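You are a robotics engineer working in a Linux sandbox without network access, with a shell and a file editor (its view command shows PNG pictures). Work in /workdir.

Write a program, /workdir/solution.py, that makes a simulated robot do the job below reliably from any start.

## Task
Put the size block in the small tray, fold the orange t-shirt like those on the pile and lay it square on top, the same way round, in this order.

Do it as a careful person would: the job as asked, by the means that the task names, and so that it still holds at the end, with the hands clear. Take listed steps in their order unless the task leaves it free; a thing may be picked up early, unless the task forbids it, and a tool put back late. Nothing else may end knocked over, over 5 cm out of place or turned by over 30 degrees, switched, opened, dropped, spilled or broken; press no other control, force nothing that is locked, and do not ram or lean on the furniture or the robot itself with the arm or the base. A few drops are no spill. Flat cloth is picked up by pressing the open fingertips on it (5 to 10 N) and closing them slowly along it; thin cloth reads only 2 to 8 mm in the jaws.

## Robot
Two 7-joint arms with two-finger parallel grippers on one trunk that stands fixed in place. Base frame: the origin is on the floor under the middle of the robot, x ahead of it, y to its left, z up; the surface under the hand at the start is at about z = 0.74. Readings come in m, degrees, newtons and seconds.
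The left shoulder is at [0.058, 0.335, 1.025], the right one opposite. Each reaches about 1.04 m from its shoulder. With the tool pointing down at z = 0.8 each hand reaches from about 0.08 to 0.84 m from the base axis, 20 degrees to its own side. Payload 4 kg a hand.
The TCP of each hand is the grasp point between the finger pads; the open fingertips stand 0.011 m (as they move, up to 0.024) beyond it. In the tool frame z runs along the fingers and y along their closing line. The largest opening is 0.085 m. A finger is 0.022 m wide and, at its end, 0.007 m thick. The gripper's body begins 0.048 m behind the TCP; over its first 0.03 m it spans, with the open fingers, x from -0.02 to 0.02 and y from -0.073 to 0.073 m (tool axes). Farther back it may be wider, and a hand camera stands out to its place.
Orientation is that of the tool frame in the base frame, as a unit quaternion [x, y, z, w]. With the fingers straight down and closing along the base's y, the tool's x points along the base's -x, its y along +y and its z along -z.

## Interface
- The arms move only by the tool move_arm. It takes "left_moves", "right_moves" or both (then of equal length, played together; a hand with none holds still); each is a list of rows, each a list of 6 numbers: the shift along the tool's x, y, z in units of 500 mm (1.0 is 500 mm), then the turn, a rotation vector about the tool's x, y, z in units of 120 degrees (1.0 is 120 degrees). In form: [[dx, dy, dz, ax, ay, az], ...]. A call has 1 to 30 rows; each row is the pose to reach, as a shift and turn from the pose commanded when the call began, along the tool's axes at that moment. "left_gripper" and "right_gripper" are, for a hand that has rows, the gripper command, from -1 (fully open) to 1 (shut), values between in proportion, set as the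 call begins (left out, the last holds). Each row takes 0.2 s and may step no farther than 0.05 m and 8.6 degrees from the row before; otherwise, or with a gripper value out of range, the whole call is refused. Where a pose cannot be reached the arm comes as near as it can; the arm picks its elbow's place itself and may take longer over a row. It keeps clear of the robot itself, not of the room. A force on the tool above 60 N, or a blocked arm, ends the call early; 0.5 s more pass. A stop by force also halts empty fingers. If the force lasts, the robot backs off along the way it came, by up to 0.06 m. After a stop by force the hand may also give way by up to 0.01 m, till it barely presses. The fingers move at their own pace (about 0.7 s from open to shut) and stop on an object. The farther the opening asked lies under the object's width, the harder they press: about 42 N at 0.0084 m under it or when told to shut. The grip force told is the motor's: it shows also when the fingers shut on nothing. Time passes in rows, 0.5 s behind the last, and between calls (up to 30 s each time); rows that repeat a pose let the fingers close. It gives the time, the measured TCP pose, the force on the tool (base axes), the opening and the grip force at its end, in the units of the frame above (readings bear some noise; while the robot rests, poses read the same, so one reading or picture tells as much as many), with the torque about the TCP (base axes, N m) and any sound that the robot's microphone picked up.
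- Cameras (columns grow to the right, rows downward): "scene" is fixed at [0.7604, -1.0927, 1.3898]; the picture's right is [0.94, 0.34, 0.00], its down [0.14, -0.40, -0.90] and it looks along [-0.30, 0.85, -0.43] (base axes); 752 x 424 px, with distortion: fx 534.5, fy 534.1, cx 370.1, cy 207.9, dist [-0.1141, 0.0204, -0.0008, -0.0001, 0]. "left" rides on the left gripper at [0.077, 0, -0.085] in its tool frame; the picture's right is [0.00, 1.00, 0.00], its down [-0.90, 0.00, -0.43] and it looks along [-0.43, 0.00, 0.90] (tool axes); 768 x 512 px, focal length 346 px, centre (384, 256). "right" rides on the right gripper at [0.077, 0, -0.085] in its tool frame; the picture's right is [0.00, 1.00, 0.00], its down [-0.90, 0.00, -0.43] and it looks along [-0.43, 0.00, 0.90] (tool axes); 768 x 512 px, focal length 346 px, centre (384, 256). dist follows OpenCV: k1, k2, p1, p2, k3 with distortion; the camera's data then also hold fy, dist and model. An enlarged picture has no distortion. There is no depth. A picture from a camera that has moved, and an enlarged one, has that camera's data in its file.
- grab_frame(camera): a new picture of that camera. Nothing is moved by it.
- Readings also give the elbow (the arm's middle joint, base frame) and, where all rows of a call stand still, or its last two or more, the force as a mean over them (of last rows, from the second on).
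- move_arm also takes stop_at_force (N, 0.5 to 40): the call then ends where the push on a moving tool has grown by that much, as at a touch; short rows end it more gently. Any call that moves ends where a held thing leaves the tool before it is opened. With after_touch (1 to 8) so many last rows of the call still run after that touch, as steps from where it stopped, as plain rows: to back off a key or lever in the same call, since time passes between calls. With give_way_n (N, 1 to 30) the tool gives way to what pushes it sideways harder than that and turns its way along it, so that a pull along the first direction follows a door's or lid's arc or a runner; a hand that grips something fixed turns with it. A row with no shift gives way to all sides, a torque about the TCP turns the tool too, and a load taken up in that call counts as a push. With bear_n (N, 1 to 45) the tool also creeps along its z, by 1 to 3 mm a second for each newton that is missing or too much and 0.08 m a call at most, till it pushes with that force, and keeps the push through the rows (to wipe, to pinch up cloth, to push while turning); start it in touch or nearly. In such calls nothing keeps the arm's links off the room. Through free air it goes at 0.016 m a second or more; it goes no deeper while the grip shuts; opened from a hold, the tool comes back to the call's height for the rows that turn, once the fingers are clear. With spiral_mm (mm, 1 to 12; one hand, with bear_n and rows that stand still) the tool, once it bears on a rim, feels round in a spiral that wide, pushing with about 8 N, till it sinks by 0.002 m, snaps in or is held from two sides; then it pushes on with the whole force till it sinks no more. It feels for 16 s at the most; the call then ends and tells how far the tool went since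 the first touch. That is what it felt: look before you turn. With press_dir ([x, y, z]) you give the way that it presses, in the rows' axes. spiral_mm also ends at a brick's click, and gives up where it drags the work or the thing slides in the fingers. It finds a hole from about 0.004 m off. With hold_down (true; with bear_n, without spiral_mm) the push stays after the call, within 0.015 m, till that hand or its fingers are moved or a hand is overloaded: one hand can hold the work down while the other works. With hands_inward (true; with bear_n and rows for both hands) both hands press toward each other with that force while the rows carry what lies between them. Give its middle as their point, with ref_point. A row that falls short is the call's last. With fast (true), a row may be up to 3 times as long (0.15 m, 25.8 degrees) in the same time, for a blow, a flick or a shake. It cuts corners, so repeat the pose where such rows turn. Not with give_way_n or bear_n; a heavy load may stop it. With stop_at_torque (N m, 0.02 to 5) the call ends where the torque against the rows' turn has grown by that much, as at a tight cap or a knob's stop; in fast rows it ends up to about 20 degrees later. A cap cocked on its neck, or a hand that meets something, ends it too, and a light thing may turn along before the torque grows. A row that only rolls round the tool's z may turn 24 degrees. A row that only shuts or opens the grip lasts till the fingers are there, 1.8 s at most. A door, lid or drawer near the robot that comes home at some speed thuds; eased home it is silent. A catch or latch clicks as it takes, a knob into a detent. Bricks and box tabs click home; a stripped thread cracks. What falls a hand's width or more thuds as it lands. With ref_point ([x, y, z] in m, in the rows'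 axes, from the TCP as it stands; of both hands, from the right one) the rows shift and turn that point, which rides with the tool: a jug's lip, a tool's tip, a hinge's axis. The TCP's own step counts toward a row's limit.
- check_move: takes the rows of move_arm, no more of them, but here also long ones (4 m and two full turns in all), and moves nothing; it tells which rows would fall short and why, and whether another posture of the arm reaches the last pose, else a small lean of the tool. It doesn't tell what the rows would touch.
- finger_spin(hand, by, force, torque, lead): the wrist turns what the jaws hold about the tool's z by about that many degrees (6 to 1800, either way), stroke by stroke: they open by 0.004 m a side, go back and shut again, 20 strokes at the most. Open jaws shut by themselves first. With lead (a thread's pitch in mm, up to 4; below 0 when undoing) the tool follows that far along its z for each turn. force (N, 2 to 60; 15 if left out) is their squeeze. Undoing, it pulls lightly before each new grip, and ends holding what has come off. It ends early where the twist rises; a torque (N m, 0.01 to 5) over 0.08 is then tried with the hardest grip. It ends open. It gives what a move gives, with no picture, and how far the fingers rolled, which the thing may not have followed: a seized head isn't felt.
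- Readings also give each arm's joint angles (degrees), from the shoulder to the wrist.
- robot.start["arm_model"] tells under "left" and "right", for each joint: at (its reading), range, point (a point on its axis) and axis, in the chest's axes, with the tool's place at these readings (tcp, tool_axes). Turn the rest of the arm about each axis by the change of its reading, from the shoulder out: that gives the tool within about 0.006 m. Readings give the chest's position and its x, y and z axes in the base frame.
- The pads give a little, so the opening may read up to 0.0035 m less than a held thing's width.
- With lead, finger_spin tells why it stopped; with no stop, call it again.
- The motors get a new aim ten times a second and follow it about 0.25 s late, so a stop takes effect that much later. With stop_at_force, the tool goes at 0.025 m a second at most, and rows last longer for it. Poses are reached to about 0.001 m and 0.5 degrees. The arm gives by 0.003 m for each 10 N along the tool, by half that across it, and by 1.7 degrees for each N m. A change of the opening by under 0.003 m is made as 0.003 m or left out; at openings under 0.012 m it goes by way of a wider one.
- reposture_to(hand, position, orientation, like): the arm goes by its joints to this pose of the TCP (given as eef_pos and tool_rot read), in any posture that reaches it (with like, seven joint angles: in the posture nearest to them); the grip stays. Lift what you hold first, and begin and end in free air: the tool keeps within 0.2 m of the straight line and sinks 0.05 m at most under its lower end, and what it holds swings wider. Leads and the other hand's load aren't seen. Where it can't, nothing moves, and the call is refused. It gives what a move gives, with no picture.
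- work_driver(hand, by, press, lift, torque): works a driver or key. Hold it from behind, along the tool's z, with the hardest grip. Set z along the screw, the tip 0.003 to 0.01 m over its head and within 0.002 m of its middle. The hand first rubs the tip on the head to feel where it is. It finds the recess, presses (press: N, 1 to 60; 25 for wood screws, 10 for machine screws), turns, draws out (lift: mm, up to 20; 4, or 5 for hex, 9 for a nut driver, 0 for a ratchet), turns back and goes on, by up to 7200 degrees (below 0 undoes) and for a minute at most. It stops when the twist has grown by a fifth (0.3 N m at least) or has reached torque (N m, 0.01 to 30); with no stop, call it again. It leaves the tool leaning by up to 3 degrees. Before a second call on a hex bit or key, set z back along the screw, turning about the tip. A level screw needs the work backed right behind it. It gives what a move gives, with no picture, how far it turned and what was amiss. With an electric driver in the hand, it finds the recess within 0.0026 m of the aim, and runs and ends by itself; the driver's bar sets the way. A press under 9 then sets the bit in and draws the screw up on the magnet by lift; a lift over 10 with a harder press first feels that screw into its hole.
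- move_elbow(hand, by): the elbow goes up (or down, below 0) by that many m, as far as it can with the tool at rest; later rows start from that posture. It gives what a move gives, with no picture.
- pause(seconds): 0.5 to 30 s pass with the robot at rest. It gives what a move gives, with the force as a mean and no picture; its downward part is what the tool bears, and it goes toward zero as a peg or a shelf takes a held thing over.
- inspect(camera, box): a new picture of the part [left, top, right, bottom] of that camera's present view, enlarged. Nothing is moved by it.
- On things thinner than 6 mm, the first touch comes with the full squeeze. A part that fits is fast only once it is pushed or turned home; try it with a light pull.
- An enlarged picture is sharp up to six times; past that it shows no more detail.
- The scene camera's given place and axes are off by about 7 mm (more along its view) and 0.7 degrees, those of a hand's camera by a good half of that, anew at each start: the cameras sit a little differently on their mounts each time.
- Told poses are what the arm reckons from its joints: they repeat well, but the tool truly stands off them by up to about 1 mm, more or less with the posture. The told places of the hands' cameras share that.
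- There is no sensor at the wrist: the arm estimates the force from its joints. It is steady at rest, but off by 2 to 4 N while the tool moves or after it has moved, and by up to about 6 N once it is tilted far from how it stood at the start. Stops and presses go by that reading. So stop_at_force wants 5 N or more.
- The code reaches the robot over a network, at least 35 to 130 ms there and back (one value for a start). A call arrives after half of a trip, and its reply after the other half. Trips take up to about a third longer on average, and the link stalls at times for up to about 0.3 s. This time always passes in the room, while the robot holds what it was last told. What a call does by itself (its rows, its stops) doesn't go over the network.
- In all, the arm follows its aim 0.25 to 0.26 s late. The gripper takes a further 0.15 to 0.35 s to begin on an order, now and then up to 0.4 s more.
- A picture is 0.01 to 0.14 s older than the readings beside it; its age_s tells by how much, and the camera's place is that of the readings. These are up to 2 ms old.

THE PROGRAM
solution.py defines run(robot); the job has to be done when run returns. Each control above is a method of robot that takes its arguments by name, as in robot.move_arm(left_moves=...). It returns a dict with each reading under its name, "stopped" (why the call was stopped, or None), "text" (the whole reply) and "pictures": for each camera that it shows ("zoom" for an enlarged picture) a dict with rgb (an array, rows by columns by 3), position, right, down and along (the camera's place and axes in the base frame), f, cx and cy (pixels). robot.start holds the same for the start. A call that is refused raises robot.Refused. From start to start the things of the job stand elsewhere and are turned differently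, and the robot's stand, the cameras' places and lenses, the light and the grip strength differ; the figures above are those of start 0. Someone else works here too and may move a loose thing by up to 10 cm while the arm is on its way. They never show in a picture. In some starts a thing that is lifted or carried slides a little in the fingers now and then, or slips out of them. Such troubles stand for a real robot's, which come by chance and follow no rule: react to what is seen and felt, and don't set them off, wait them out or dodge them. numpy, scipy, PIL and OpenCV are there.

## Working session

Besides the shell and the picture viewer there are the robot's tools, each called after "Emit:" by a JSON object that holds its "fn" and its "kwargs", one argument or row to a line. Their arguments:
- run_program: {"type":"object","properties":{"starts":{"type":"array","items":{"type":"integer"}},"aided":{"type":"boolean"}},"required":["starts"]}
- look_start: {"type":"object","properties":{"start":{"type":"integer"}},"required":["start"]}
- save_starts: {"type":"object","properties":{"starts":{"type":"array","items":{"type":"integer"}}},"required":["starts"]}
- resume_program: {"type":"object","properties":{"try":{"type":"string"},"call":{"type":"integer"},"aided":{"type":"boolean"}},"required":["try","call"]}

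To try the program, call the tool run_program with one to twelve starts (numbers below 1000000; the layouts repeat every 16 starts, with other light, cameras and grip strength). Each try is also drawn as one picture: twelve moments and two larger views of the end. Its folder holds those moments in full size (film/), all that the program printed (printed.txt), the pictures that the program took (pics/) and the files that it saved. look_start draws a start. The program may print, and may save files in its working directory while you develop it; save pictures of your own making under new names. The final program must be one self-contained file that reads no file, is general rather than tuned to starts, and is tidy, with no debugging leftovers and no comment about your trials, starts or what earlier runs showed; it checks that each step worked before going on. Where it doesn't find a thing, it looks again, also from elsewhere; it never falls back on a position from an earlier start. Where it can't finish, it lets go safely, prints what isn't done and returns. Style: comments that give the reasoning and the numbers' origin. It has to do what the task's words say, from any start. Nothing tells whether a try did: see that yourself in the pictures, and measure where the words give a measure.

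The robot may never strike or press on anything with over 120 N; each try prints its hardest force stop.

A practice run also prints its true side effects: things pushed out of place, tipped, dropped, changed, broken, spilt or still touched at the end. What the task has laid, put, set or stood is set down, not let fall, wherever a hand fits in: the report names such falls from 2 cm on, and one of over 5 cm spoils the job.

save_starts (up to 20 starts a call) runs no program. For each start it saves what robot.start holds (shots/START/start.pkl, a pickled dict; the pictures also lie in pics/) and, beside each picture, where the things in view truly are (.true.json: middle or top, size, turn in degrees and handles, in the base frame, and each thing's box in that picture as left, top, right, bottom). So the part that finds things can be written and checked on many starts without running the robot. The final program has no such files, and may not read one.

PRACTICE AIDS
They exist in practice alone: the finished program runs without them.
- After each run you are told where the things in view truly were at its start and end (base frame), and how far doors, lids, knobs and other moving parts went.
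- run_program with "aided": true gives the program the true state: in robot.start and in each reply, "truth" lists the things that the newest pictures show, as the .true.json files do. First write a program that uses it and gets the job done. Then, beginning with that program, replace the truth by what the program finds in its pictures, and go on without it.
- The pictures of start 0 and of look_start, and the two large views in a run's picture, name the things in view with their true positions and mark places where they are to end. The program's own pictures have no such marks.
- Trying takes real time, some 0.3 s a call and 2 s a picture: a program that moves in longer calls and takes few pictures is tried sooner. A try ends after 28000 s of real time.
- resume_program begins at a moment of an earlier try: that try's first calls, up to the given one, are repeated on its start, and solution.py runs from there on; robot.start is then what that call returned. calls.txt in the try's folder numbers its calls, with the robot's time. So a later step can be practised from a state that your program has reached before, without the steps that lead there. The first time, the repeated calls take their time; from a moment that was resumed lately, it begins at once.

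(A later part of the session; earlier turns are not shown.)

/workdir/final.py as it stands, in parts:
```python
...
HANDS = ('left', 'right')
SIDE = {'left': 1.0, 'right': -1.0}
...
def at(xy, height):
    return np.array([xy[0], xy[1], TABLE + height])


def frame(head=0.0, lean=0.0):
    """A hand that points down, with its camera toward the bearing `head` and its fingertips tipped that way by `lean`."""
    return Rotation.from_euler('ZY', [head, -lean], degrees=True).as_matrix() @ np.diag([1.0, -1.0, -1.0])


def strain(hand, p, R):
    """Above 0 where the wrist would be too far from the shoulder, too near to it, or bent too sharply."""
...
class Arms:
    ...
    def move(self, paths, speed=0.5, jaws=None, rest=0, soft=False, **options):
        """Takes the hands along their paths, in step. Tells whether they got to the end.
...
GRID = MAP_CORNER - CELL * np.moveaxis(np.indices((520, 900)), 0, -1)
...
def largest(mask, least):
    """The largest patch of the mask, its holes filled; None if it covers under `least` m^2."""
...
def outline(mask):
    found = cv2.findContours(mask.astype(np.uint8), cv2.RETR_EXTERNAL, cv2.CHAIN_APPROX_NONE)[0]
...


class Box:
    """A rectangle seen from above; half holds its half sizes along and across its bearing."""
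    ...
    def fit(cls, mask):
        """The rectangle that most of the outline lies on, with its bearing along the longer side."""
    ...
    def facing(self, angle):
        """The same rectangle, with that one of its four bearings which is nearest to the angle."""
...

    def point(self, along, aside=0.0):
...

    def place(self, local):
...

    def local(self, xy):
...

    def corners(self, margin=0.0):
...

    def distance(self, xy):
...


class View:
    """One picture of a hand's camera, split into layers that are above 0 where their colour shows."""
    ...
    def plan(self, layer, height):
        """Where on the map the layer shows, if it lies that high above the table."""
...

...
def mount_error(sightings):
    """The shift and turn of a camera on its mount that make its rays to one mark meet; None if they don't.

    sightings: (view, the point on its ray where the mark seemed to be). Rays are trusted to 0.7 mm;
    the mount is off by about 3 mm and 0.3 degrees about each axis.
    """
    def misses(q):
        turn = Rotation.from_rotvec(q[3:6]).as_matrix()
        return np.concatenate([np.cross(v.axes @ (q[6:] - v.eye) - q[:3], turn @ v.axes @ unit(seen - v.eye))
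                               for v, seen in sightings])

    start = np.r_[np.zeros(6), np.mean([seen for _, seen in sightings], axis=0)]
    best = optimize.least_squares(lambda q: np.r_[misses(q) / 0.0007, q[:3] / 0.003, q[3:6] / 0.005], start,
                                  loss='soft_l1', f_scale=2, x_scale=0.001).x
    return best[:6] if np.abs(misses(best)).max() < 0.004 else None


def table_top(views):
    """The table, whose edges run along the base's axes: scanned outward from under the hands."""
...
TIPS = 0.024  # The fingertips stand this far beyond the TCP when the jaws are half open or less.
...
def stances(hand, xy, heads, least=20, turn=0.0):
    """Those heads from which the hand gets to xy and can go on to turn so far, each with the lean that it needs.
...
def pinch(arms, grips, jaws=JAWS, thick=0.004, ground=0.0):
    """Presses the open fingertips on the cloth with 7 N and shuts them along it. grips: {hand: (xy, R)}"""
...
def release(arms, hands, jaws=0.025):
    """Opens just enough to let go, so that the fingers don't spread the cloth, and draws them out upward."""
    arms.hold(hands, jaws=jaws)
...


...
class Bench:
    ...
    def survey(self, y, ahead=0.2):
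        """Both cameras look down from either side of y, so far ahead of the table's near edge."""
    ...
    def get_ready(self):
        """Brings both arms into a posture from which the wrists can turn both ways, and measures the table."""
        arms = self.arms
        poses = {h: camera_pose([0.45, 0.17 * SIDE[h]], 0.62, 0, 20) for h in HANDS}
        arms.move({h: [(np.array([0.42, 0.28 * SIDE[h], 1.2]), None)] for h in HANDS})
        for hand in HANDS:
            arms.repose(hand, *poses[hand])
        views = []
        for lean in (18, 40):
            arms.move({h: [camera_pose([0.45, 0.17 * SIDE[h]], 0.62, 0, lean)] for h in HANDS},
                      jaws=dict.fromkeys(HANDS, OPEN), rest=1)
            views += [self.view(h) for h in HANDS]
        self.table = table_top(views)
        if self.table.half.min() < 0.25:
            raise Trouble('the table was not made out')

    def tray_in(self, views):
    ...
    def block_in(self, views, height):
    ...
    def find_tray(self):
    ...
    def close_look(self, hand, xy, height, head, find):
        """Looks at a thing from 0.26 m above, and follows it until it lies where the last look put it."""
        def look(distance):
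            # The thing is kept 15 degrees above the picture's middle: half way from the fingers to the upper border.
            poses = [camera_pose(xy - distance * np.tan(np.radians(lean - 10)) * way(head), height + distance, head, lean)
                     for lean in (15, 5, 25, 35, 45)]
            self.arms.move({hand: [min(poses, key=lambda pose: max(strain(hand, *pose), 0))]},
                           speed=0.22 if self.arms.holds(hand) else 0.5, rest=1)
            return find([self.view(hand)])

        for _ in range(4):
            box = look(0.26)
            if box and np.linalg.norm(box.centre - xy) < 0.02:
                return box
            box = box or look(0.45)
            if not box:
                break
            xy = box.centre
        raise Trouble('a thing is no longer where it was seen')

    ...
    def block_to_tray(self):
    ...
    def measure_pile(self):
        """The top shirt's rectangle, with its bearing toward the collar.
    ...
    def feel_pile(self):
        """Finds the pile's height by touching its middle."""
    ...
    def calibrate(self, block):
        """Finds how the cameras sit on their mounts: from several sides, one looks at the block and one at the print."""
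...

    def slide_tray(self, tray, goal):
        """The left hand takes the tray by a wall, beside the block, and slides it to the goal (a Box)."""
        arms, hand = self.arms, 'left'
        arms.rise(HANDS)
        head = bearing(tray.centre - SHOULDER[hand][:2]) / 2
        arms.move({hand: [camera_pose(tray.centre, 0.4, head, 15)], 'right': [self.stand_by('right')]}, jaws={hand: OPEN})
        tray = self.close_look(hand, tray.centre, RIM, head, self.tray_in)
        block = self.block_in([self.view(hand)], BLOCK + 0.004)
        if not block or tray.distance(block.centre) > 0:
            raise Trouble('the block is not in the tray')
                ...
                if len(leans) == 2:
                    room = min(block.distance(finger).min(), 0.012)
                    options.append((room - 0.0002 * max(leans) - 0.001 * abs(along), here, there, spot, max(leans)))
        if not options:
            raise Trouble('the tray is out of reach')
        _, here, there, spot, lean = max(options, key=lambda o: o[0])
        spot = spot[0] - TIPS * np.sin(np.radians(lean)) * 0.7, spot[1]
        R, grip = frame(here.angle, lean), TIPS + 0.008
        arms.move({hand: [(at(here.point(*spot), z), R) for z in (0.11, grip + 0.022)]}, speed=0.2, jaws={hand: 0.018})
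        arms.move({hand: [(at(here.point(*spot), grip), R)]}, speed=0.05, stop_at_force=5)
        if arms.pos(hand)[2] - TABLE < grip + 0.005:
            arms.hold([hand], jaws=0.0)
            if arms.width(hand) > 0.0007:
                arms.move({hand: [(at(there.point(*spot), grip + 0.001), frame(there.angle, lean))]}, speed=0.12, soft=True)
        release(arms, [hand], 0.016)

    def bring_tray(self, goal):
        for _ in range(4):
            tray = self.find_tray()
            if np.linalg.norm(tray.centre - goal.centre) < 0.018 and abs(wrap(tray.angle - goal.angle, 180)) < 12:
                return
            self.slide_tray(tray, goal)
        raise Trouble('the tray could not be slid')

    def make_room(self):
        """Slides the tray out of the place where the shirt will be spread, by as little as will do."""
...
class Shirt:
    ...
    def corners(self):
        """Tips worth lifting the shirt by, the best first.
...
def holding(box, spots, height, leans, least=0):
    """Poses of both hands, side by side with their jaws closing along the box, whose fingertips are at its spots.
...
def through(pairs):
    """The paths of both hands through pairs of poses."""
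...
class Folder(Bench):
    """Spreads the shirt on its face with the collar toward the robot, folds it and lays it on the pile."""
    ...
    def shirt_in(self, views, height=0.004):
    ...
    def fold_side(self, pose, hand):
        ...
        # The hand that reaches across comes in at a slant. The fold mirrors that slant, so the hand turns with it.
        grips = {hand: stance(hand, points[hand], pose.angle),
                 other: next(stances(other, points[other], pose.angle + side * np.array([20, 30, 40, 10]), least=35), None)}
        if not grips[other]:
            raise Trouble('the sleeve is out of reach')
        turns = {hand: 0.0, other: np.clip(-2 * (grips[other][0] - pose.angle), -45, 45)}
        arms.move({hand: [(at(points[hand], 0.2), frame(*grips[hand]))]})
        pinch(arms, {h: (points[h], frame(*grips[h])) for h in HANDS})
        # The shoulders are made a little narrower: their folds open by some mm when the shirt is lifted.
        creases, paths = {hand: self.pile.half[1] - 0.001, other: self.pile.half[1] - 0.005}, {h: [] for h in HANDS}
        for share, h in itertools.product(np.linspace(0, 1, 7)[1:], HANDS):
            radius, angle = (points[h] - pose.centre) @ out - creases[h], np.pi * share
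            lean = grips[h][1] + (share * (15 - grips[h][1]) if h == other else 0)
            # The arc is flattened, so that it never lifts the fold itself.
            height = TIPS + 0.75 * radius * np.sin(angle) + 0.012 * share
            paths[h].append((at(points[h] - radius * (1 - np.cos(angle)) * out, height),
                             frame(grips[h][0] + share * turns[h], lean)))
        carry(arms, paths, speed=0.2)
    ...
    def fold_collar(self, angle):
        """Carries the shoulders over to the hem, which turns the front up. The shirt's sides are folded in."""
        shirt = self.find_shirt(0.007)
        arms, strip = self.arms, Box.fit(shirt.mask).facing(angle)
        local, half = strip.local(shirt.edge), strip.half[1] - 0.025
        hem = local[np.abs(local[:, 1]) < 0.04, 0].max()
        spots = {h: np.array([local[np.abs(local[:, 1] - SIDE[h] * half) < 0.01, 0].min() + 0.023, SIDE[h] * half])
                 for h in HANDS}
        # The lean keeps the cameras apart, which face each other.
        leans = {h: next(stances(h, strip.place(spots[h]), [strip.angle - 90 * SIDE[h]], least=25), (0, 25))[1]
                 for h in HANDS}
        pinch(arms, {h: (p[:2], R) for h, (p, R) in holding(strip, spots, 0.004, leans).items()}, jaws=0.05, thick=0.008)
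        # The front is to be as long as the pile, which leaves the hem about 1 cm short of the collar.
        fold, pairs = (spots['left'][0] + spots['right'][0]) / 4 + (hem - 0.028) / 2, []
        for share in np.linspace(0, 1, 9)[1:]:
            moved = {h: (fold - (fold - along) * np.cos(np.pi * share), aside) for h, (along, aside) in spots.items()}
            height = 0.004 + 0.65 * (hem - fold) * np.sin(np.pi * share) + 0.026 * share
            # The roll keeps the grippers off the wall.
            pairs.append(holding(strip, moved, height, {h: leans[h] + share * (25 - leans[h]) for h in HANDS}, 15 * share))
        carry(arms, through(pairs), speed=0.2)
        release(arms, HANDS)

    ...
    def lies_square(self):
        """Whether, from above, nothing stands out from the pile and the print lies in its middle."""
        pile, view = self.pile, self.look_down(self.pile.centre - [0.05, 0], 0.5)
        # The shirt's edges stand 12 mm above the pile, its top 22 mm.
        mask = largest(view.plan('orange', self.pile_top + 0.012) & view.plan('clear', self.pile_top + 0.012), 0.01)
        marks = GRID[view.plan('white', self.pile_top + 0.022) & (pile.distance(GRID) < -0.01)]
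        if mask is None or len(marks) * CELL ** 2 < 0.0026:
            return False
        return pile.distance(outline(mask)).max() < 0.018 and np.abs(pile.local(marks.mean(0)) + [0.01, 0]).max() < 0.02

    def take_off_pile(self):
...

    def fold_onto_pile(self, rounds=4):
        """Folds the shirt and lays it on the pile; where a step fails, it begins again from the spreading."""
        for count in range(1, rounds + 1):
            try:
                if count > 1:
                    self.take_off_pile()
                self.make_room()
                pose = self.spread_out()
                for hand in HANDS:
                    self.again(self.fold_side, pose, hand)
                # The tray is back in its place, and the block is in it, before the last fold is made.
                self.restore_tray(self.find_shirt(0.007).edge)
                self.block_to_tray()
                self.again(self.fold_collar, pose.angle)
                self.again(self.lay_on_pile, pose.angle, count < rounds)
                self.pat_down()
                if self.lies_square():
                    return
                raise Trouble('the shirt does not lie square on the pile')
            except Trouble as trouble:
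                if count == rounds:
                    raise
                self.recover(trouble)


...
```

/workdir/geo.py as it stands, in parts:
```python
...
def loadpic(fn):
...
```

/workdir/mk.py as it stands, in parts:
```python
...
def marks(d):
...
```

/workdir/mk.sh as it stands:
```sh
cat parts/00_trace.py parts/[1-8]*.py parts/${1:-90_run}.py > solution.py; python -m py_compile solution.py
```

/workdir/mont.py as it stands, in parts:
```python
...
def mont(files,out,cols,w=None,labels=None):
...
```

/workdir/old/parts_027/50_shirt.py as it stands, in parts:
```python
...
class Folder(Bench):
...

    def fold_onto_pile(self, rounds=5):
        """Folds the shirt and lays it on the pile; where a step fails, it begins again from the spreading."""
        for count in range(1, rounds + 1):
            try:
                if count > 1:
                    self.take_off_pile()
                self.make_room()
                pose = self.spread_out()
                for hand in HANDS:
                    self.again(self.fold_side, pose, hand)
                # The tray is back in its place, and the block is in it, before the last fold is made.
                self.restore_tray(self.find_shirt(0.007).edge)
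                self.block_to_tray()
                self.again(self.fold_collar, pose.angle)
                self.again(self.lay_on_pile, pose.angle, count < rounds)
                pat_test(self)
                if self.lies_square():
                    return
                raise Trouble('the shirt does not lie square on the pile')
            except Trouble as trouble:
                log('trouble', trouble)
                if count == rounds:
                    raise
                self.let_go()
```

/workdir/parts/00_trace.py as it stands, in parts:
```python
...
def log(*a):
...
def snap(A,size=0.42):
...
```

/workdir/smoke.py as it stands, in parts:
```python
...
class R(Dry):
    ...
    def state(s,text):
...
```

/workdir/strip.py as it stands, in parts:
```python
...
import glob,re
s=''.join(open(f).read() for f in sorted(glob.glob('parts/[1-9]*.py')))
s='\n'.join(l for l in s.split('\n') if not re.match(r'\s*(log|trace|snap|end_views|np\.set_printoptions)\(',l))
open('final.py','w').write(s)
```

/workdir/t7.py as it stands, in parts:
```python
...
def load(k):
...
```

View /workdir/runs/032_start147/film.png

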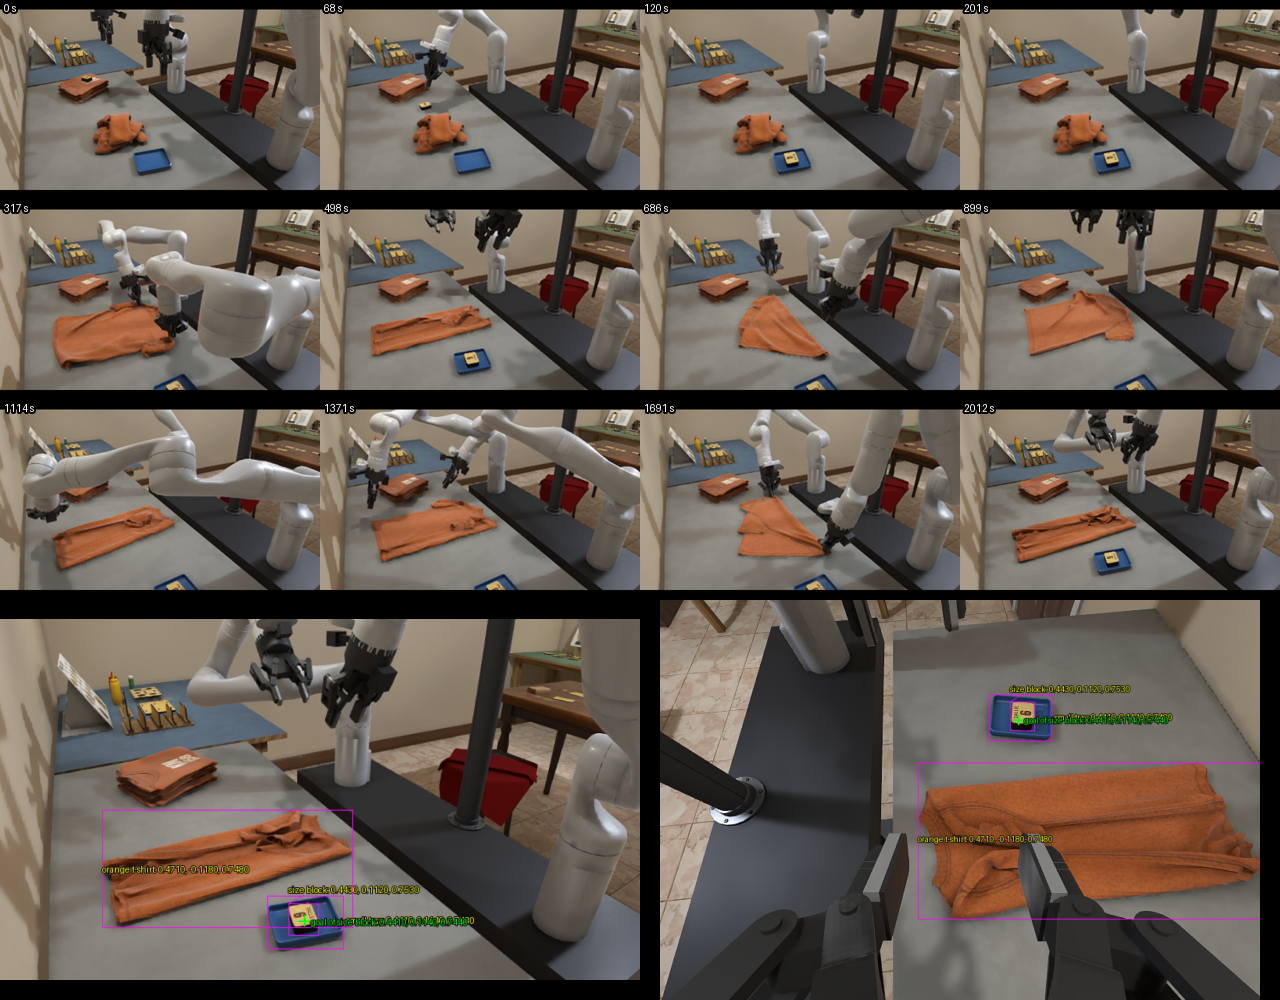

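```bash
cd /workdir; cat > d147.py <<'E'
import final as S, numpy as np, glob
from geo import loadpic
from final import *
np.set_printoptions(precision=3,suppress=True,linewidth=200)
def V(s,*ns): return [S.View(loadpic(glob.glob(f'runs/032_start{s}/pics/{n:03d}_*.png')[0]),0.085) for n in ns]
class Rb: start={}
F=Folder(Rb()); F.table=table_top(V(147,10,11,13,14)); print('table',F.near,F.far,F.table.corners()[:,1])
F.pile=Box([0.52,-0.554],24,[0.122,0.1075]); F.pile_top=0.062; print('lane',F.lane,'collar_x',F.collar_x)
sh=F.shirt_in(V(147,319,320),0.007); strip=Box.fit(sh.mask).facing(0); local,half=strip.local(sh.edge),strip.half[1]-0.025
spots={h:np.array([local[np.abs(local[:,1]-SIDE[h]*half)<0.01,0].min()+0.023,SIDE[h]*half]) for h in HANDS}
leans={h:next(stances(h,strip.place(spots[h]),[strip.angle-90*SIDE[h]],least=25),(0,25))[1] for h in HANDS}
print(strip.centre,strip.angle,2*strip.half,{h:strip.place(spots[h]) for h in HANDS},leans)
for h,(p,R) in holding(strip,spots,0.004,leans).items(): print(h,p,R[:,2],strain(h,p,R))
for l in range(-10,65,5): print(l,[round(strain(h,at(strip.place(spots[h]),TIPS),frame(strip.angle-90*SIDE[h],l)),3) for h in HANDS])
F=Folder(Rb()); F.table=table_top(V(144,8,9,11,12)); F.pile=Box([0.571,-0.35],22,[0.122,0.1075]); F.pile_top=0.062
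print('144 table',F.near,F.far,F.table.corners()[:,1],'lane',F.lane)
for a,b in ((105,106),(121,122),(138,139),(157,158),(175,176),(186,187),(203,204),(221,222),(238,239),(256,257),(267,268),(283,284),(300,301),(317,318),(337,338),(344,345)):
    t=F.tray_in(V(144,a,b)); print(a,t and (t.centre,round(t.angle)))
tray=F.tray_in(V(144,105,106)); F.find_tray=lambda:tray; F.bring_tray=lambda g:print('goal',g.centre,g.angle); F.make_room()
E
timeout 200 python d147.py; python mont.py v/a.png 4 400 runs/032_start144/pics/{109_left,125_left,144_left,163_left,190_left,208_left,226_left,244_left,271_left,288_left,306_left,323_left}.png; grep -h "^table" runs/031*/log.txt; grep -h "^STRIP" runs/03[01]*/log.txt | sed 's/out.*)}//' | awk '{print}' | sort | head -14
```

```text
table 0.19700000000000006 0.8310000000000002 [ 0.409 -0.795 -0.795  0.409]
lane -0.10617199284817286 collar_x 0.25
[ 0.502 -0.143] -4.315225773204702 [0.464 0.191] {'left': array([ 0.284, -0.056]), 'right': array([ 0.284, -0.198])} {'left': 25, 'right': 60}
left [ 0.284 -0.048  0.762] [-0.032 -0.421 -0.906] -0.08394720961388785
right [ 0.283 -0.215  0.754] [ 0.065  0.864 -0.5  ] -0.015665033416489116
-10 [np.float64(-0.211), np.float64(-0.04)]
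-5 [np.float64(-0.214), np.float64(-0.023)]
0 [np.float64(-0.192), np.float64(-0.007)]
5 [np.float64(-0.17), np.float64(0.008)]
10 [np.float64(-0.149), np.float64(0.021)]
15 [np.float64(-0.128), np.float64(0.031)]
20 [np.float64(-0.108), np.float64(0.039)]
25 [np.float64(-0.09), np.float64(0.045)]
30 [np.float64(-0.073), np.float64(0.047)]
35 [np.float64(-0.059), np.float64(0.045)]
40 [np.float64(-0.047), np.float64(0.041)]
45 [np.float64(-0.038), np.float64(0.033)]
50 [np.float64(-0.033), np.float64(0.023)]
55 [np.float64(-0.031), np.float64(0.011)]
60 [np.float64(-0.033), np.float64(-0.004)]
144 table 0.35900000000000004 0.9750000000000001 [ 0.449 -0.731 -0.731  0.449] lane 0.09537426876267091
105 (array([0.456, 0.254]), 141)
121 (array([0.456, 0.254]), 141)
138 (array([0.456, 0.254]), 141)
157 (array([0.457, 0.254]), 142)
175 (array([0.457, 0.253]), 141)
186 (array([0.457, 0.254]), 141)
203 (array([0.456, 0.254]), 141)
221 (array([0.457, 0.253]), 141)
238 (array([0.457, 0.253]), 141)
256 (array([0.457, 0.252]), 141)
267 (array([0.458, 0.253]), 141)
283 (array([0.457, 0.253]), 141)
300 (array([0.457, 0.253]), 141)
317 (array([0.457, 0.252]), 141)
337 (array([0.769, 0.364]), 0)
344 (array([0.769, 0.365]), -180)
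goal [0.77 0.38] 180.0
table [ 0.305 -0.685] [0.933 0.513]
table [ 0.353 -0.843] [0.975 0.347]
table [ 0.301 -0.683] [0.925 0.507]
table [ 0.405 -0.745] [1.035 0.459]
table [ 0.249 -0.725] [0.875 0.453]
table [ 0.257 -0.851] [0.879 0.355]
table [ 0.245 -0.749] [0.867 0.449]
table [ 0.355 -0.733] [0.983 0.457]
table [ 0.401 -0.789] [1.031 0.405]
table [ 0.253 -0.735] [0.875 0.463]
table [ 0.403 -0.783] [1.025 0.405]
table [ 0.301 -0.735] [0.933 0.465]
STRIP [ 0.518 -0.001] 1.0644172879963207 [0.461 0.194]  {'left': 25, 'right': 25}
STRIP [ 0.519 -0.121] -0.20956659768364716 [0.466 0.206]  {'left': 25, 'right': 40}
STRIP [ 0.521 -0.001] -2.970061929496808 [0.447 0.186]  {'left': 25, 'right': 25}
STRIP [ 0.529 -0.119] -5.236675148795484 [0.461 0.196]  {'left': 25, 'right': 60}
STRIP [ 0.532 -0.097] 1.5883556475135663 [0.46  0.194]  {'left': 25, 'right': 25}
STRIP [ 0.564 -0.051] 0.22225345359004223 [0.451 0.192]  {'left': 25, 'right': 25}
STRIP [ 0.587 -0.055] -6.454916794758958 [0.461 0.21 ]  {'left': 25, 'right': 25}
STRIP [ 0.627 -0.09 ] 0.2542401174454767 [0.462 0.191]  {'left': 25, 'right': 25}
STRIP [ 0.681 -0.026] -0.2000433154680934 [0.469 0.187]  {'left': 25, 'right': 25}
STRIP [ 0.683 -0.035] -5.651114183499999 [0.469 0.204]  {'left': 25, 'right': 25}
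STRIP [ 0.691 -0.032] -5.314828935487071 [0.461 0.189]  {'left': 25, 'right': 25}
STRIP [0.524 0.017] -3.2466913509567803 [0.458 0.204]  {'left': 25, 'right': 25}
STRIP [0.567 0.118] 3.5960802509857217 [0.456 0.196]  {'left': 25, 'right': 25}
STRIP [0.573 0.08 ] -3.398570834459804 [0.464 0.198]  {'left': 25, 'right': 25}
```

View /workdir/v/a.png

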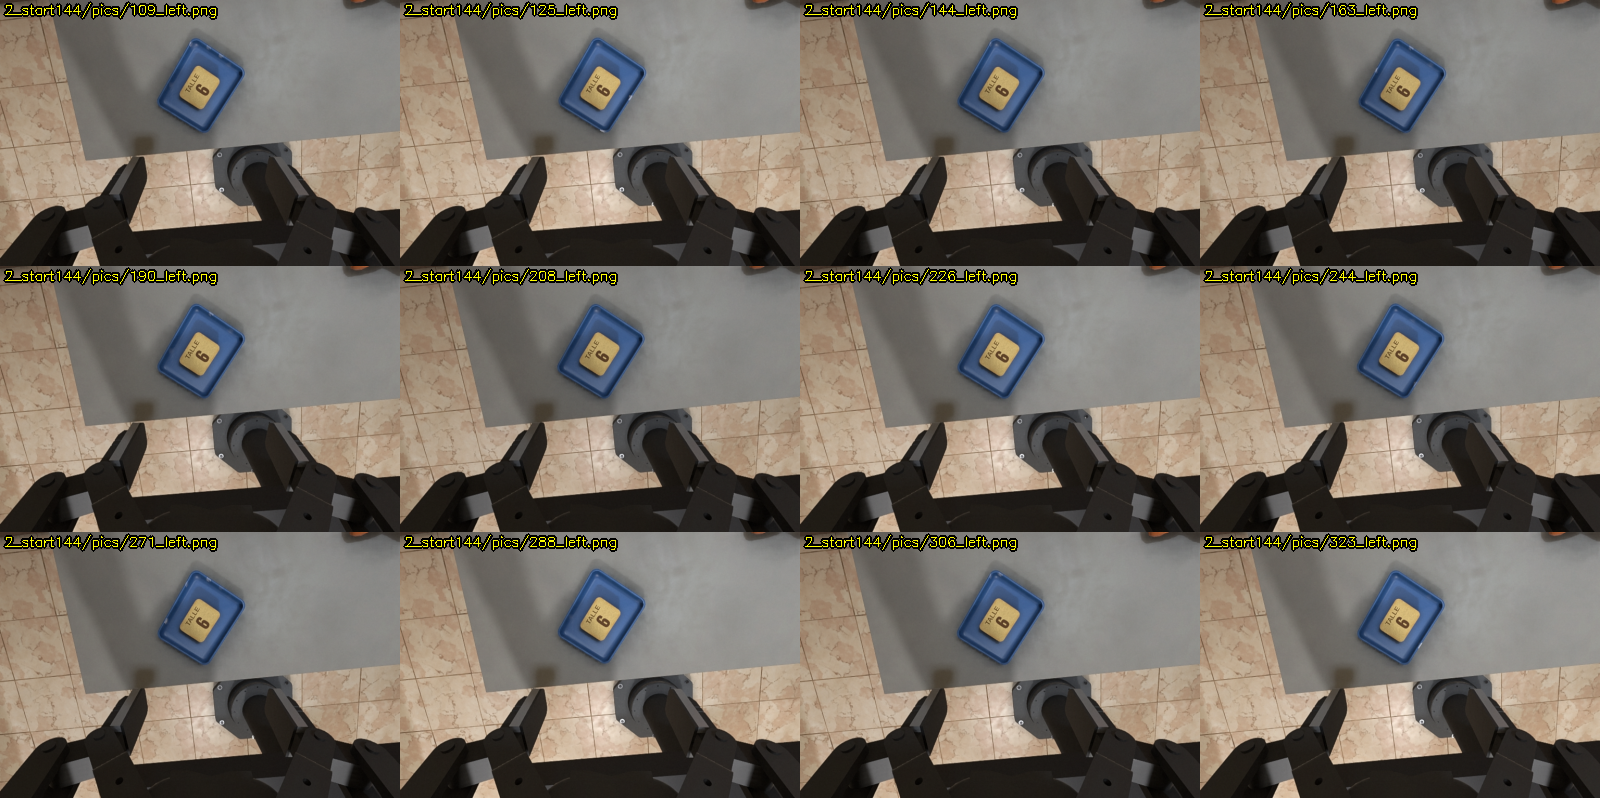

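View /workdir/runs/032_start144/film.png

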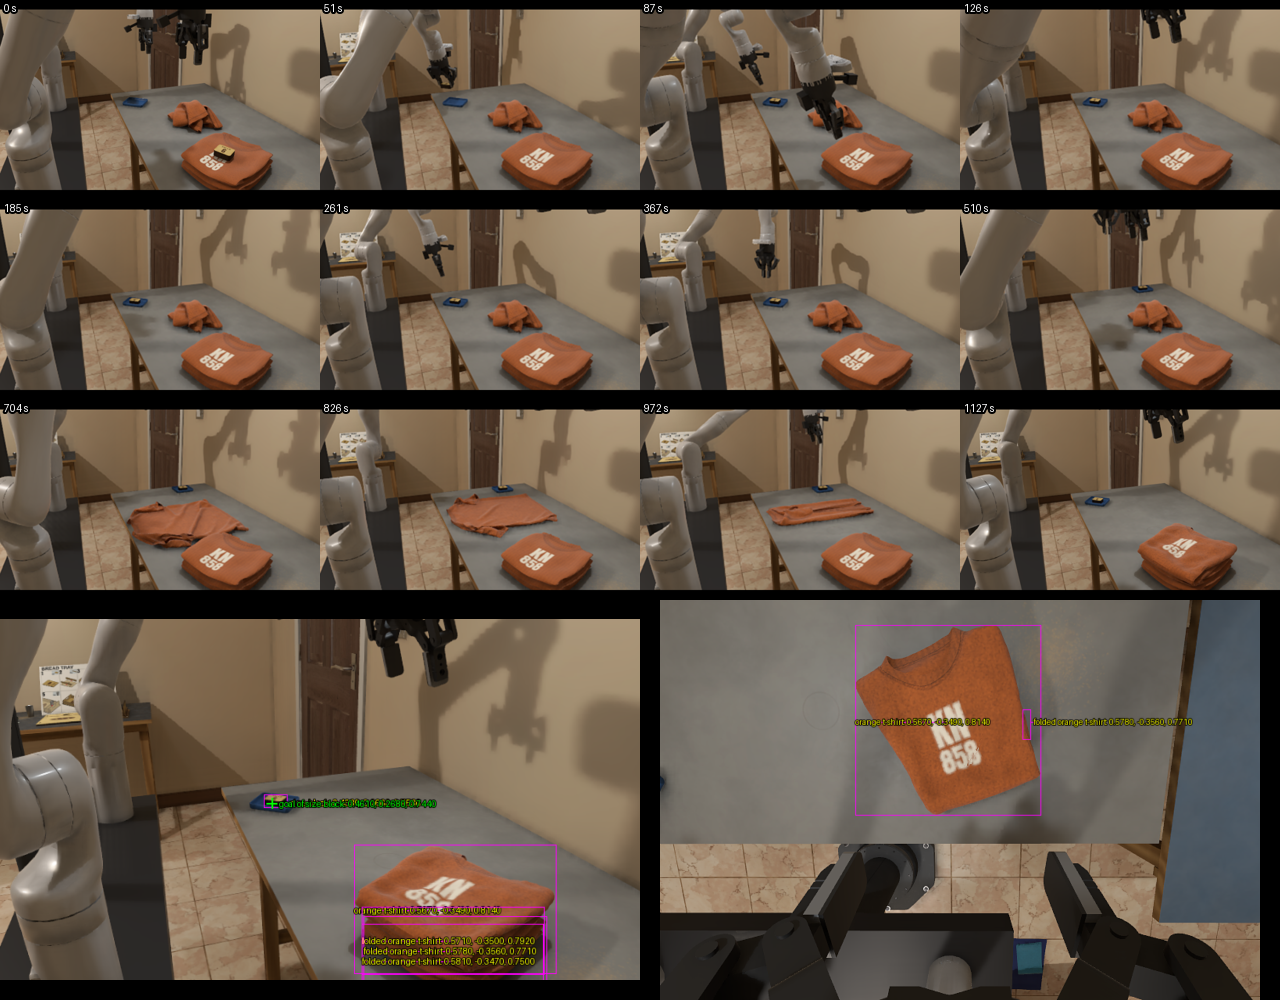

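```bash
cd /workdir; cat > d144.py <<'E'
import final as S, numpy as np, glob, json
from geo import loadpic
from final import *
np.set_printoptions(precision=4,suppress=True,linewidth=200)
def pics(s): return sorted([f for f in glob.glob(f'runs/032_start{s}/pics/*.png') if '/000_' not in f],key=lambda f:int(f.split('/')[-1].split('_')[0]))
class Rb: start={}
TR={144:([0.448,0.259],[0.571,-0.35],-68),145:([0.512,0.411],[0.547,-0.325],-115),149:([0.678,0.17],[0.596,-0.514],-96),151:([0.5,0.166],[0.686,-0.442],-93),152:([0.396,0.263],[0.486,-0.425],-105)}
for s,(tr,pc,pa) in TR.items():
    fs=pics(s); F=Folder(Rb()); F.table=table_top([View(loadpic(f),0.085) for f in fs[:4]])
    F.grey={h:View(loadpic(f),0.085).grey for h,f in zip(HANDS,fs[:2])}
    z=[loadpic(f)['position'][2] if i<45 else 0 for i,f in enumerate(fs[:45])]
    i0=next(i for i in range(8,40) if 'left' in fs[i] and z[i]<1.0)
    q=iter(fs[i0:i0+14]); F.view=lambda h:View(loadpic(next(q)),0.085,F.grey[h],F.mount[h]); F.arms.move=lambda *a,**k:True
    F.pile=Box(pc,pa+90,[.122,.1075]); F.pile_top=0.062; F.pile_print=F.pile.point(-0.04)
    F.calibrate(Box(tr,0)); print(s,{h:np.r_[m[:3]*1000,np.degrees(m[3:])].round(2) for h,m in F.mount.items()})
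    def V(f): h='left' if 'left' in f else 'right'; return View(loadpic(f),0.085,F.grey[h],F.mount[h])
    F.look_down=lambda *a:V(fs[i0+14]); P=F.pile; F.measure_pile(); print('  pile off',P.local(F.pile.centre),F.pile.angle-P.angle,F.pile.half)
    if s==144:
        for n in (109,125,144,323):
            v=V(f'runs/032_start144/pics/{n:03d}_left.png'); t=F.tray_in([v]); b=F.block_in([v],0.022); print('  tray',t.centre-tr,t.angle,t.half,'block',t.local(b.centre),b.half)
    pile=F.pile
    for f in fs[i0+15:]:
        if 'right' in f and np.linalg.norm(json.load(open(f[:-4]+'.json'))['position']-at(P.centre-[0.05,0],0.5))<0.02:
            v=V(f); m=largest(v.plan('orange',0.074)&v.plan('clear',0.074),0.01); mk=GRID[v.plan('white',0.084)&(pile.distance(GRID)<-0.01)]
            o=pile.local(outline(m)); print('  ',f[-14:],len(mk),pile.local(mk.mean(0)),o.min(0)+pile.half,o.max(0)-pile.half)
E
timeout 400 python d144.py
```

```text
144 {'left': array([0., 0., 0., 0., 0., 0.]), 'right': array([ 3.11, -3.3 ,  0.12, -0.  , -0.15,  0.23])}
  pile off [-0.0027 -0.0029] -1.9965171759216105 [0.1158 0.1045]
  tray [ 0.0029 -0.005 ] 142.13217402059826 [0.054  0.0444] block [ 0.0013 -0.0008] [0.0247 0.0194]
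  tray [ 0.0036 -0.0051] 142.47943632544838 [0.0541 0.0444] block [ 0.0032 -0.0005] [0.0247 0.0194]
  tray [ 0.0036 -0.005 ] 142.4048282126853 [0.0542 0.0444] block [ 0.0031 -0.0005] [0.0246 0.0193]
  tray [ 0.0049 -0.0063] 142.22527916533738 [0.0541 0.0444] block [ 0.002 -0.   ] [0.0248 0.0195]
   /180_right.png 937 [-0.0421  0.006 ] [0.005 0.008] [-0.007  -0.0035]
   /260_right.png 940 [-0.0418  0.006 ] [0.0053 0.0084] [-0.007  -0.0035]
   /341_right.png 939 [-0.0421  0.0058] [0.0052 0.008 ] [-0.007  -0.0035]
   /600_right.png 945 [-0.042   0.0062] [0.0052 0.0085] [-0.007  -0.0035]
   /635_right.png 1037 [-0.02    0.0164] [-0.0071  0.003 ] [0.0101 0.0214]
145 {'left': array([0., 0., 0., 0., 0., 0.]), 'right': array([ 0.27, -0.01, -0.23, -0.15, -0.03,  0.04])}
  pile off [-0.0015 -0.0016] -1.0035574216852865 [0.1168 0.1058]
   /354_right.png 974 [-0.0426  0.0046] [0.0057 0.0057] [-0.0079 -0.0076]
   /388_right.png 1091 [-0.0308  0.0017] [-0.0056  0.0024] [0.0125 0.0027]
   /408_right.png 967 [-0.0426  0.005 ] [0.0057 0.0065] [-0.0079 -0.0068]
   /706_right.png 967 [-0.0423  0.0049] [0.0057 0.0057] [-0.007  -0.0068]
   /739_right.png 1004 [-0.0429  0.0019] [-0.0052 -0.0161] [0.0116 0.0091]
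   /759_right.png 970 [-0.0424  0.0054] [0.0058 0.0066] [-0.0079 -0.0068]
   1018_right.png 970 [-0.0424  0.0051] [0.0057 0.0058] [-0.007  -0.0068]
   1051_right.png 1050 [-0.0341  0.0023] [-0.0037  0.001 ] [0.0081 0.01  ]
   1070_right.png 970 [-0.0427  0.0051] [0.0057 0.0066] [-0.0079 -0.0068]
   1347_right.png 970 [-0.0426  0.0051] [0.0049 0.0066] [-0.007  -0.0068]
   1379_right.png 982 [-0.0336  0.001 ] [-0.0059 -0.0093] [0.0115 0.0019]
149 {'left': array([-0.56, -3.69,  0.54, -0.04, -0.05,  0.34]), 'right': array([ 0.46, -4.2 ,  0.94, -0.24,  0.04,  0.1 ])}
  pile off [-0.0034 -0.0031] -1.103249119018642 [0.1178 0.1069]
   /328_right.png 983 [-0.042   0.0069] [0.0052 0.0084] [-0.0081 -0.0048]
   /363_right.png 1074 [-0.0053  0.013 ] [-0.0022 -0.0165] [0.0177 0.0264]
   /382_right.png 971 [-0.0428  0.0066] [0.0047 0.0079] [-0.0081 -0.0058]
   /617_right.png 979 [-0.0426  0.0071] [0.0052 0.0084] [-0.0081 -0.0048]
   /651_right.png 1056 [-0.0028  0.0122] [-0.0017 -0.0058] [0.0155 0.0234]
   /669_right.png 968 [-0.0428  0.0066] [0.005  0.0081] [-0.0081 -0.0056]
   /968_right.png 978 [-0.0421  0.0072] [0.0055 0.0089] [-0.0063 -0.0048]
   1002_right.png 1090 [-0.018   0.0062] [-0.0044 -0.006 ] [0.011  0.0163]
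151 {'left': array([-2.75,  1.64, -0.12,  0.52,  0.  , -0.23]), 'right': array([ 0.42,  1.45,  1.5 ,  0.2 , -0.11,  0.3 ])}
  pile off [-0.0009 -0.0025] -0.689954387329891 [0.1187 0.1073]
   /293_right.png 972 [-0.0442  0.0059] [0.0041 0.0068] [-0.0087 -0.0058]
   /328_right.png 1010 [-0.0083 -0.0029] [-0.0041 -0.0168] [0.0106 0.0169]
152 {'left': array([0., 0., 0., 0., 0., 0.]), 'right': array([ 4.44, -3.74, -0.2 ,  0.01, -0.15,  0.19])}
  pile off [-0.0003 -0.001 ] -1.4425876082251534 [0.1176 0.1068]
   /336_right.png 985 [-0.0429  0.0047] [0.0052 0.0062] [-0.0065 -0.007 ]
   /371_right.png 1104 [-0.0117 -0.0031] [-0.0099 -0.0159] [ 0.0108 -0.0014]
```

```bash
cd /workdir; cat > d144b.py <<'E'
import numpy as np, glob, json, re
src=open('final.py').read().replace("    return best[:6] if np.abs(misses","    print('   fit',len(sightings),(best[:3]*1000).round(1),np.degrees(best[3:6]).round(2),best[6:],(1000*np.linalg.norm(misses(best).reshape(-1,3),axis=1)).round(1))\n    return best[:6] if np.abs(misses").replace("        for hand in HANDS:\n            error =","        print({h:len(v) for h,v in sightings.items()})\n        for hand in HANDS:\n            error =")
exec(src)
from geo import loadpic
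from mont import mont
np.set_printoptions(precision=4,suppress=True,linewidth=200)
def pics(s): return sorted([f for f in glob.glob(f'runs/032_start{s}/pics/*.png') if '/000_' not in f],key=lambda f:int(f.split('/')[-1].split('_')[0]))
class Rb: start={}
TR={144:([0.456,0.254],[0.571,-0.35],-68),145:([0.512,0.411],[0.547,-0.325],-115),152:([0.396,0.263],[0.486,-0.425],-105)}
ims=[]
for s,(tr,pc,pa) in TR.items():
    fs=pics(s); F=Folder(Rb())
    F.grey={h:View(loadpic(f),0.085).grey for h,f in zip(HANDS,fs[:2])}
    z=[loadpic(f)['position'][2] for i,f in enumerate(fs[:45])]
    i0=next(i for i in range(8,40) if 'left' in fs[i] and z[i]<1.0)
    q=iter(fs[i0:i0+14]); F.view=lambda h:View(loadpic(next(q)),0.085,F.grey[h],F.mount[h]); F.arms.move=lambda *a,**k:True
    F.pile=Box(pc,pa+90,[.122,.1075]); F.pile_top=0.062; F.pile_print=F.pile.point(-0.04)
    print(s,[f[-13:-4] for f in fs[i0:i0+14:2]]); F.calibrate(Box(tr,0)); ims+=fs[i0:i0+14:2]
mont(ims,'v/a.png',7,270)
E
timeout 400 python d144b.py
```

```text
144 ['/063_left', '/066_left', '/071_left', '/076_left', '/080_left', '/087_left', '/093_left']
{'left': 7, 'right': 7}
   fit 7 [-2.1  5.   0.3] [-0.12 -0.38 -0.25] [0.4469 0.2613 0.7511] [ 1.7 18.3  1.1  1.   0.8  0.7  0.7]
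   fit 7 [ 3.1 -3.3  0.1] [-0.   -0.15  0.23] [ 0.5282 -0.3634  0.7885] [0.3 0.  0.3 0.5 0.3 0.4 0.8]
145 ['/060_left', '/064_left', '/070_left', '/073_left', '/078_left', '/084_left', '/090_left']
{'left': 7, 'right': 7}
   fit 7 [2.1 0.8 0.2] [ 0.1  -0.01 -0.07] [0.5108 0.4104 0.7561] [ 2.  23.3  1.2  1.3  2.1  2.1  0.9]
   fit 7 [ 0.3 -0.  -0.2] [-0.15 -0.03  0.04] [ 0.5096 -0.3007  0.7923] [0.2 0.2 0.2 0.3 0.4 0.3 0.2]
152 ['/067_left', '/072_left', '/078_left', '/082_left', '/086_left', '/092_left', '/098_left']
{'left': 7, 'right': 7}
   fit 7 [3.4 0.4 2.7] [-0.11 -0.57 -0.32] [0.3921 0.2644 0.7508] [ 2.  16.4  0.6  0.6  0.1  0.3  5.5]
   fit 7 [ 4.4 -3.7 -0.2] [ 0.01 -0.15  0.19] [ 0.445  -0.4076  0.7968] [0.4 0.  0.1 0.3 0.3 0.2 0.2]
```

```bash
cd /workdir; cp -r parts old/parts_032; python - <<'E'
import glob
F={p:open(p).read() for p in sorted(glob.glob('parts/[1-9]*.py'))}
def rep(a,b):
    hits=[p for p in F if a in F[p]]
    assert len(hits)==1 and F[hits[0]].count(a)==1,(hits,a)
    F[hits[0]]=F[hits[0]].replace(a,b)
rep('''    """The shift and turn of a camera on its mount that make its rays to one mark meet; None if they don't.
''','''    """The shift and turn of a camera on its mount that make its rays to one mark meet; none if under four of them do.
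''')
rep('''    """
    def misses(q):
''','''    """
    if len(sightings) < 4:
        return np.zeros(6)

    def misses(q):
''')
rep('''    return best[:6] if np.abs(misses(best)).max() < 0.004 else None
''','''    off = np.linalg.norm(misses(best).reshape(-1, 3), axis=1)
    # A ray that misses by several times its error is left out.
    return best[:6] if off.max() < 0.003 else mount_error([s for s, miss in zip(sightings, off) if miss < off.max()])
''')
rep('''        for hand in HANDS:
            error = mount_error(sightings[hand]) if len(sightings[hand]) >= 4 else None
            if error is not None:
                self.mount[hand] = error
''','''        self.mount = {h: mount_error(sightings[h]) for h in HANDS}
''')
rep('''    def slide_tray(self, tray, goal):
        """The left hand takes the tray by a wall, beside the block, and slides it to the goal (a Box)."""''','''    def slide_tray(self, tray, goal, jaws):
        """The left hand, opened so far, takes the tray by a wall beside the block and slides it to the goal (a Box)."""''')
rep("for z in (0.11, grip + 0.022)]}, speed=0.2, jaws={hand: 0.018})","for z in (0.11, grip + 0.022)]}, speed=0.2, jaws={hand: jaws})")
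rep('''        for _ in range(4):
            tray = self.find_tray()
            log('tray', tray.centre, tray.angle, 'goal\'''','''        # Narrow jaws keep off the block; wider ones get over the wall where it was seen some mm off.
        for jaws in (0.02, 0.026, 0.032, 0.02, 0.026):
            tray = self.find_tray()
            log('tray', tray.centre, tray.angle, 'goal\'''')
rep("            self.slide_tray(tray, goal)\n","            self.slide_tray(tray, goal, jaws)\n")
rep('''        # The lean keeps the cameras apart, which face each other.
        leans = {h: next(stances(h, strip.place(spots[h]), [strip.angle - 90 * SIDE[h]], least=25), (0, 25))[1]
                 for h in HANDS}
''','''        # Leans of 50 degrees in all keep the cameras apart, which face each other. Where that would bring
        # a wrist too near to its shoulder, that hand stands more upright and the other leans more.
        leans = min(({h: 25 + SIDE[h] * tilt for h in HANDS} for tilt in sorted(range(-35, 36, 5), key=abs)),
                    key=lambda leans: max(0, *(strain(h, at(strip.place(spots[h]), TIPS),
                                                      frame(strip.angle - 90 * SIDE[h], leans[h])) for h in HANDS)))
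''')
rep("other: self.pile.half[1] - 0.005}","other: self.pile.half[1] - 0.008}")
rep("# The shoulders are made a little narrower: their folds open by some mm when the shirt is lifted.","# The shoulders are made narrower: their folds open by about 1 cm each when the shirt is lifted.")
rep('''        return pile.distance(outline(mask)).max() < 0.018 and np.abs(pile.local(marks.mean(0)) + [0.01, 0]).max() < 0.02
''','''        # The limits of a neat fold, and 3 mm for the outline's extremes. The pile's print lies 4 cm toward the fold.
        edge, (along, aside) = pile.local(outline(mask)), pile.local(marks.mean(0))
        return ((np.abs(edge) - pile.half).max() < 0.018 and (np.ptp(edge, axis=0) - 2 * pile.half).max() < 0.028
                and -0.06 < along < 0.01 and abs(aside) < 0.02)
''')
rep('"""Whether, from above, nothing stands out from the pile and the print lies in its middle."""','"""Whether, from above, the shirt has the pile\'s size, nothing stands out and the print lies on the middle line."""')
rep("def fold_onto_pile(self, rounds=4)","def fold_onto_pile(self, rounds=5)")
for p in F: open(p,'w').write(F[p])
E
cat > parts/x7.py <<'E'


def run(robot):
    np.set_printoptions(precision=3, suppress=True, linewidth=300)
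    job = Folder(robot); arms = job.arms
    job.get_ready()
    if job.near < 0.23:
        for name, centre in (('new', [0.502, -0.143]), ('new', [0.482, -0.12]), ('old', [0.502, -0.143])):
            job.survey(-0.106)
            strip = Box(centre, -4.3, [0.232, 0.0955]); hem = 0.232
            spots = {h: np.array([-0.222 + 0.005 * (h == 'right'), SIDE[h] * 0.07]) for h in HANDS}
            leans = min(({h: 25 + SIDE[h] * tilt for h in HANDS} for tilt in sorted(range(-35, 36, 5), key=abs)),
                    key=lambda leans: max(0, *(strain(h, at(strip.place(spots[h]), TIPS),
                                                      frame(strip.angle - 90 * SIDE[h], leans[h])) for h in HANDS)))
            if name == 'old': leans = {'left': 25, 'right': 60}
            try: pinch(arms, {h: (p[:2], R) for h, (p, R) in holding(strip, spots, 0.004, leans).items()}, jaws=0.05, thick=0.008)
            except Trouble as t: print(name, leans, t, '|', arms.state['text'][:400] if not isinstance(t, Missed) else '')
            snap(arms)
            if name == 'old': break
            fold, pairs = (spots['left'][0] + spots['right'][0]) / 4 + (hem - 0.028) / 2, []
            for share in np.linspace(0, 1, 9)[1:]:
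                moved = {h: (fold - (fold - along) * np.cos(np.pi * share), aside) for h, (along, aside) in spots.items()}
                height = 0.004 + 0.65 * (hem - fold) * np.sin(np.pi * share) + 0.026 * share
                pairs.append(holding(strip, moved, height, {h: leans[h] + share * (25 - leans[h]) for h in HANDS}, 15 * share))
            print('path', arms.move(through(pairs), speed=0.2), arms.state['stopped'])
            release(arms, HANDS)
    else:
        block = job.block_to_tray(); job.measure_pile(); job.feel_pile(); job.calibrate(block); job.measure_pile()
        print(job.mount)
        job.make_room(); print('aside', job.tray_aside, arms.state['clock'])
    raise SystemExit('practice build: only part of the job')
E
sh mk.sh x7
```

```text
(no output)
```

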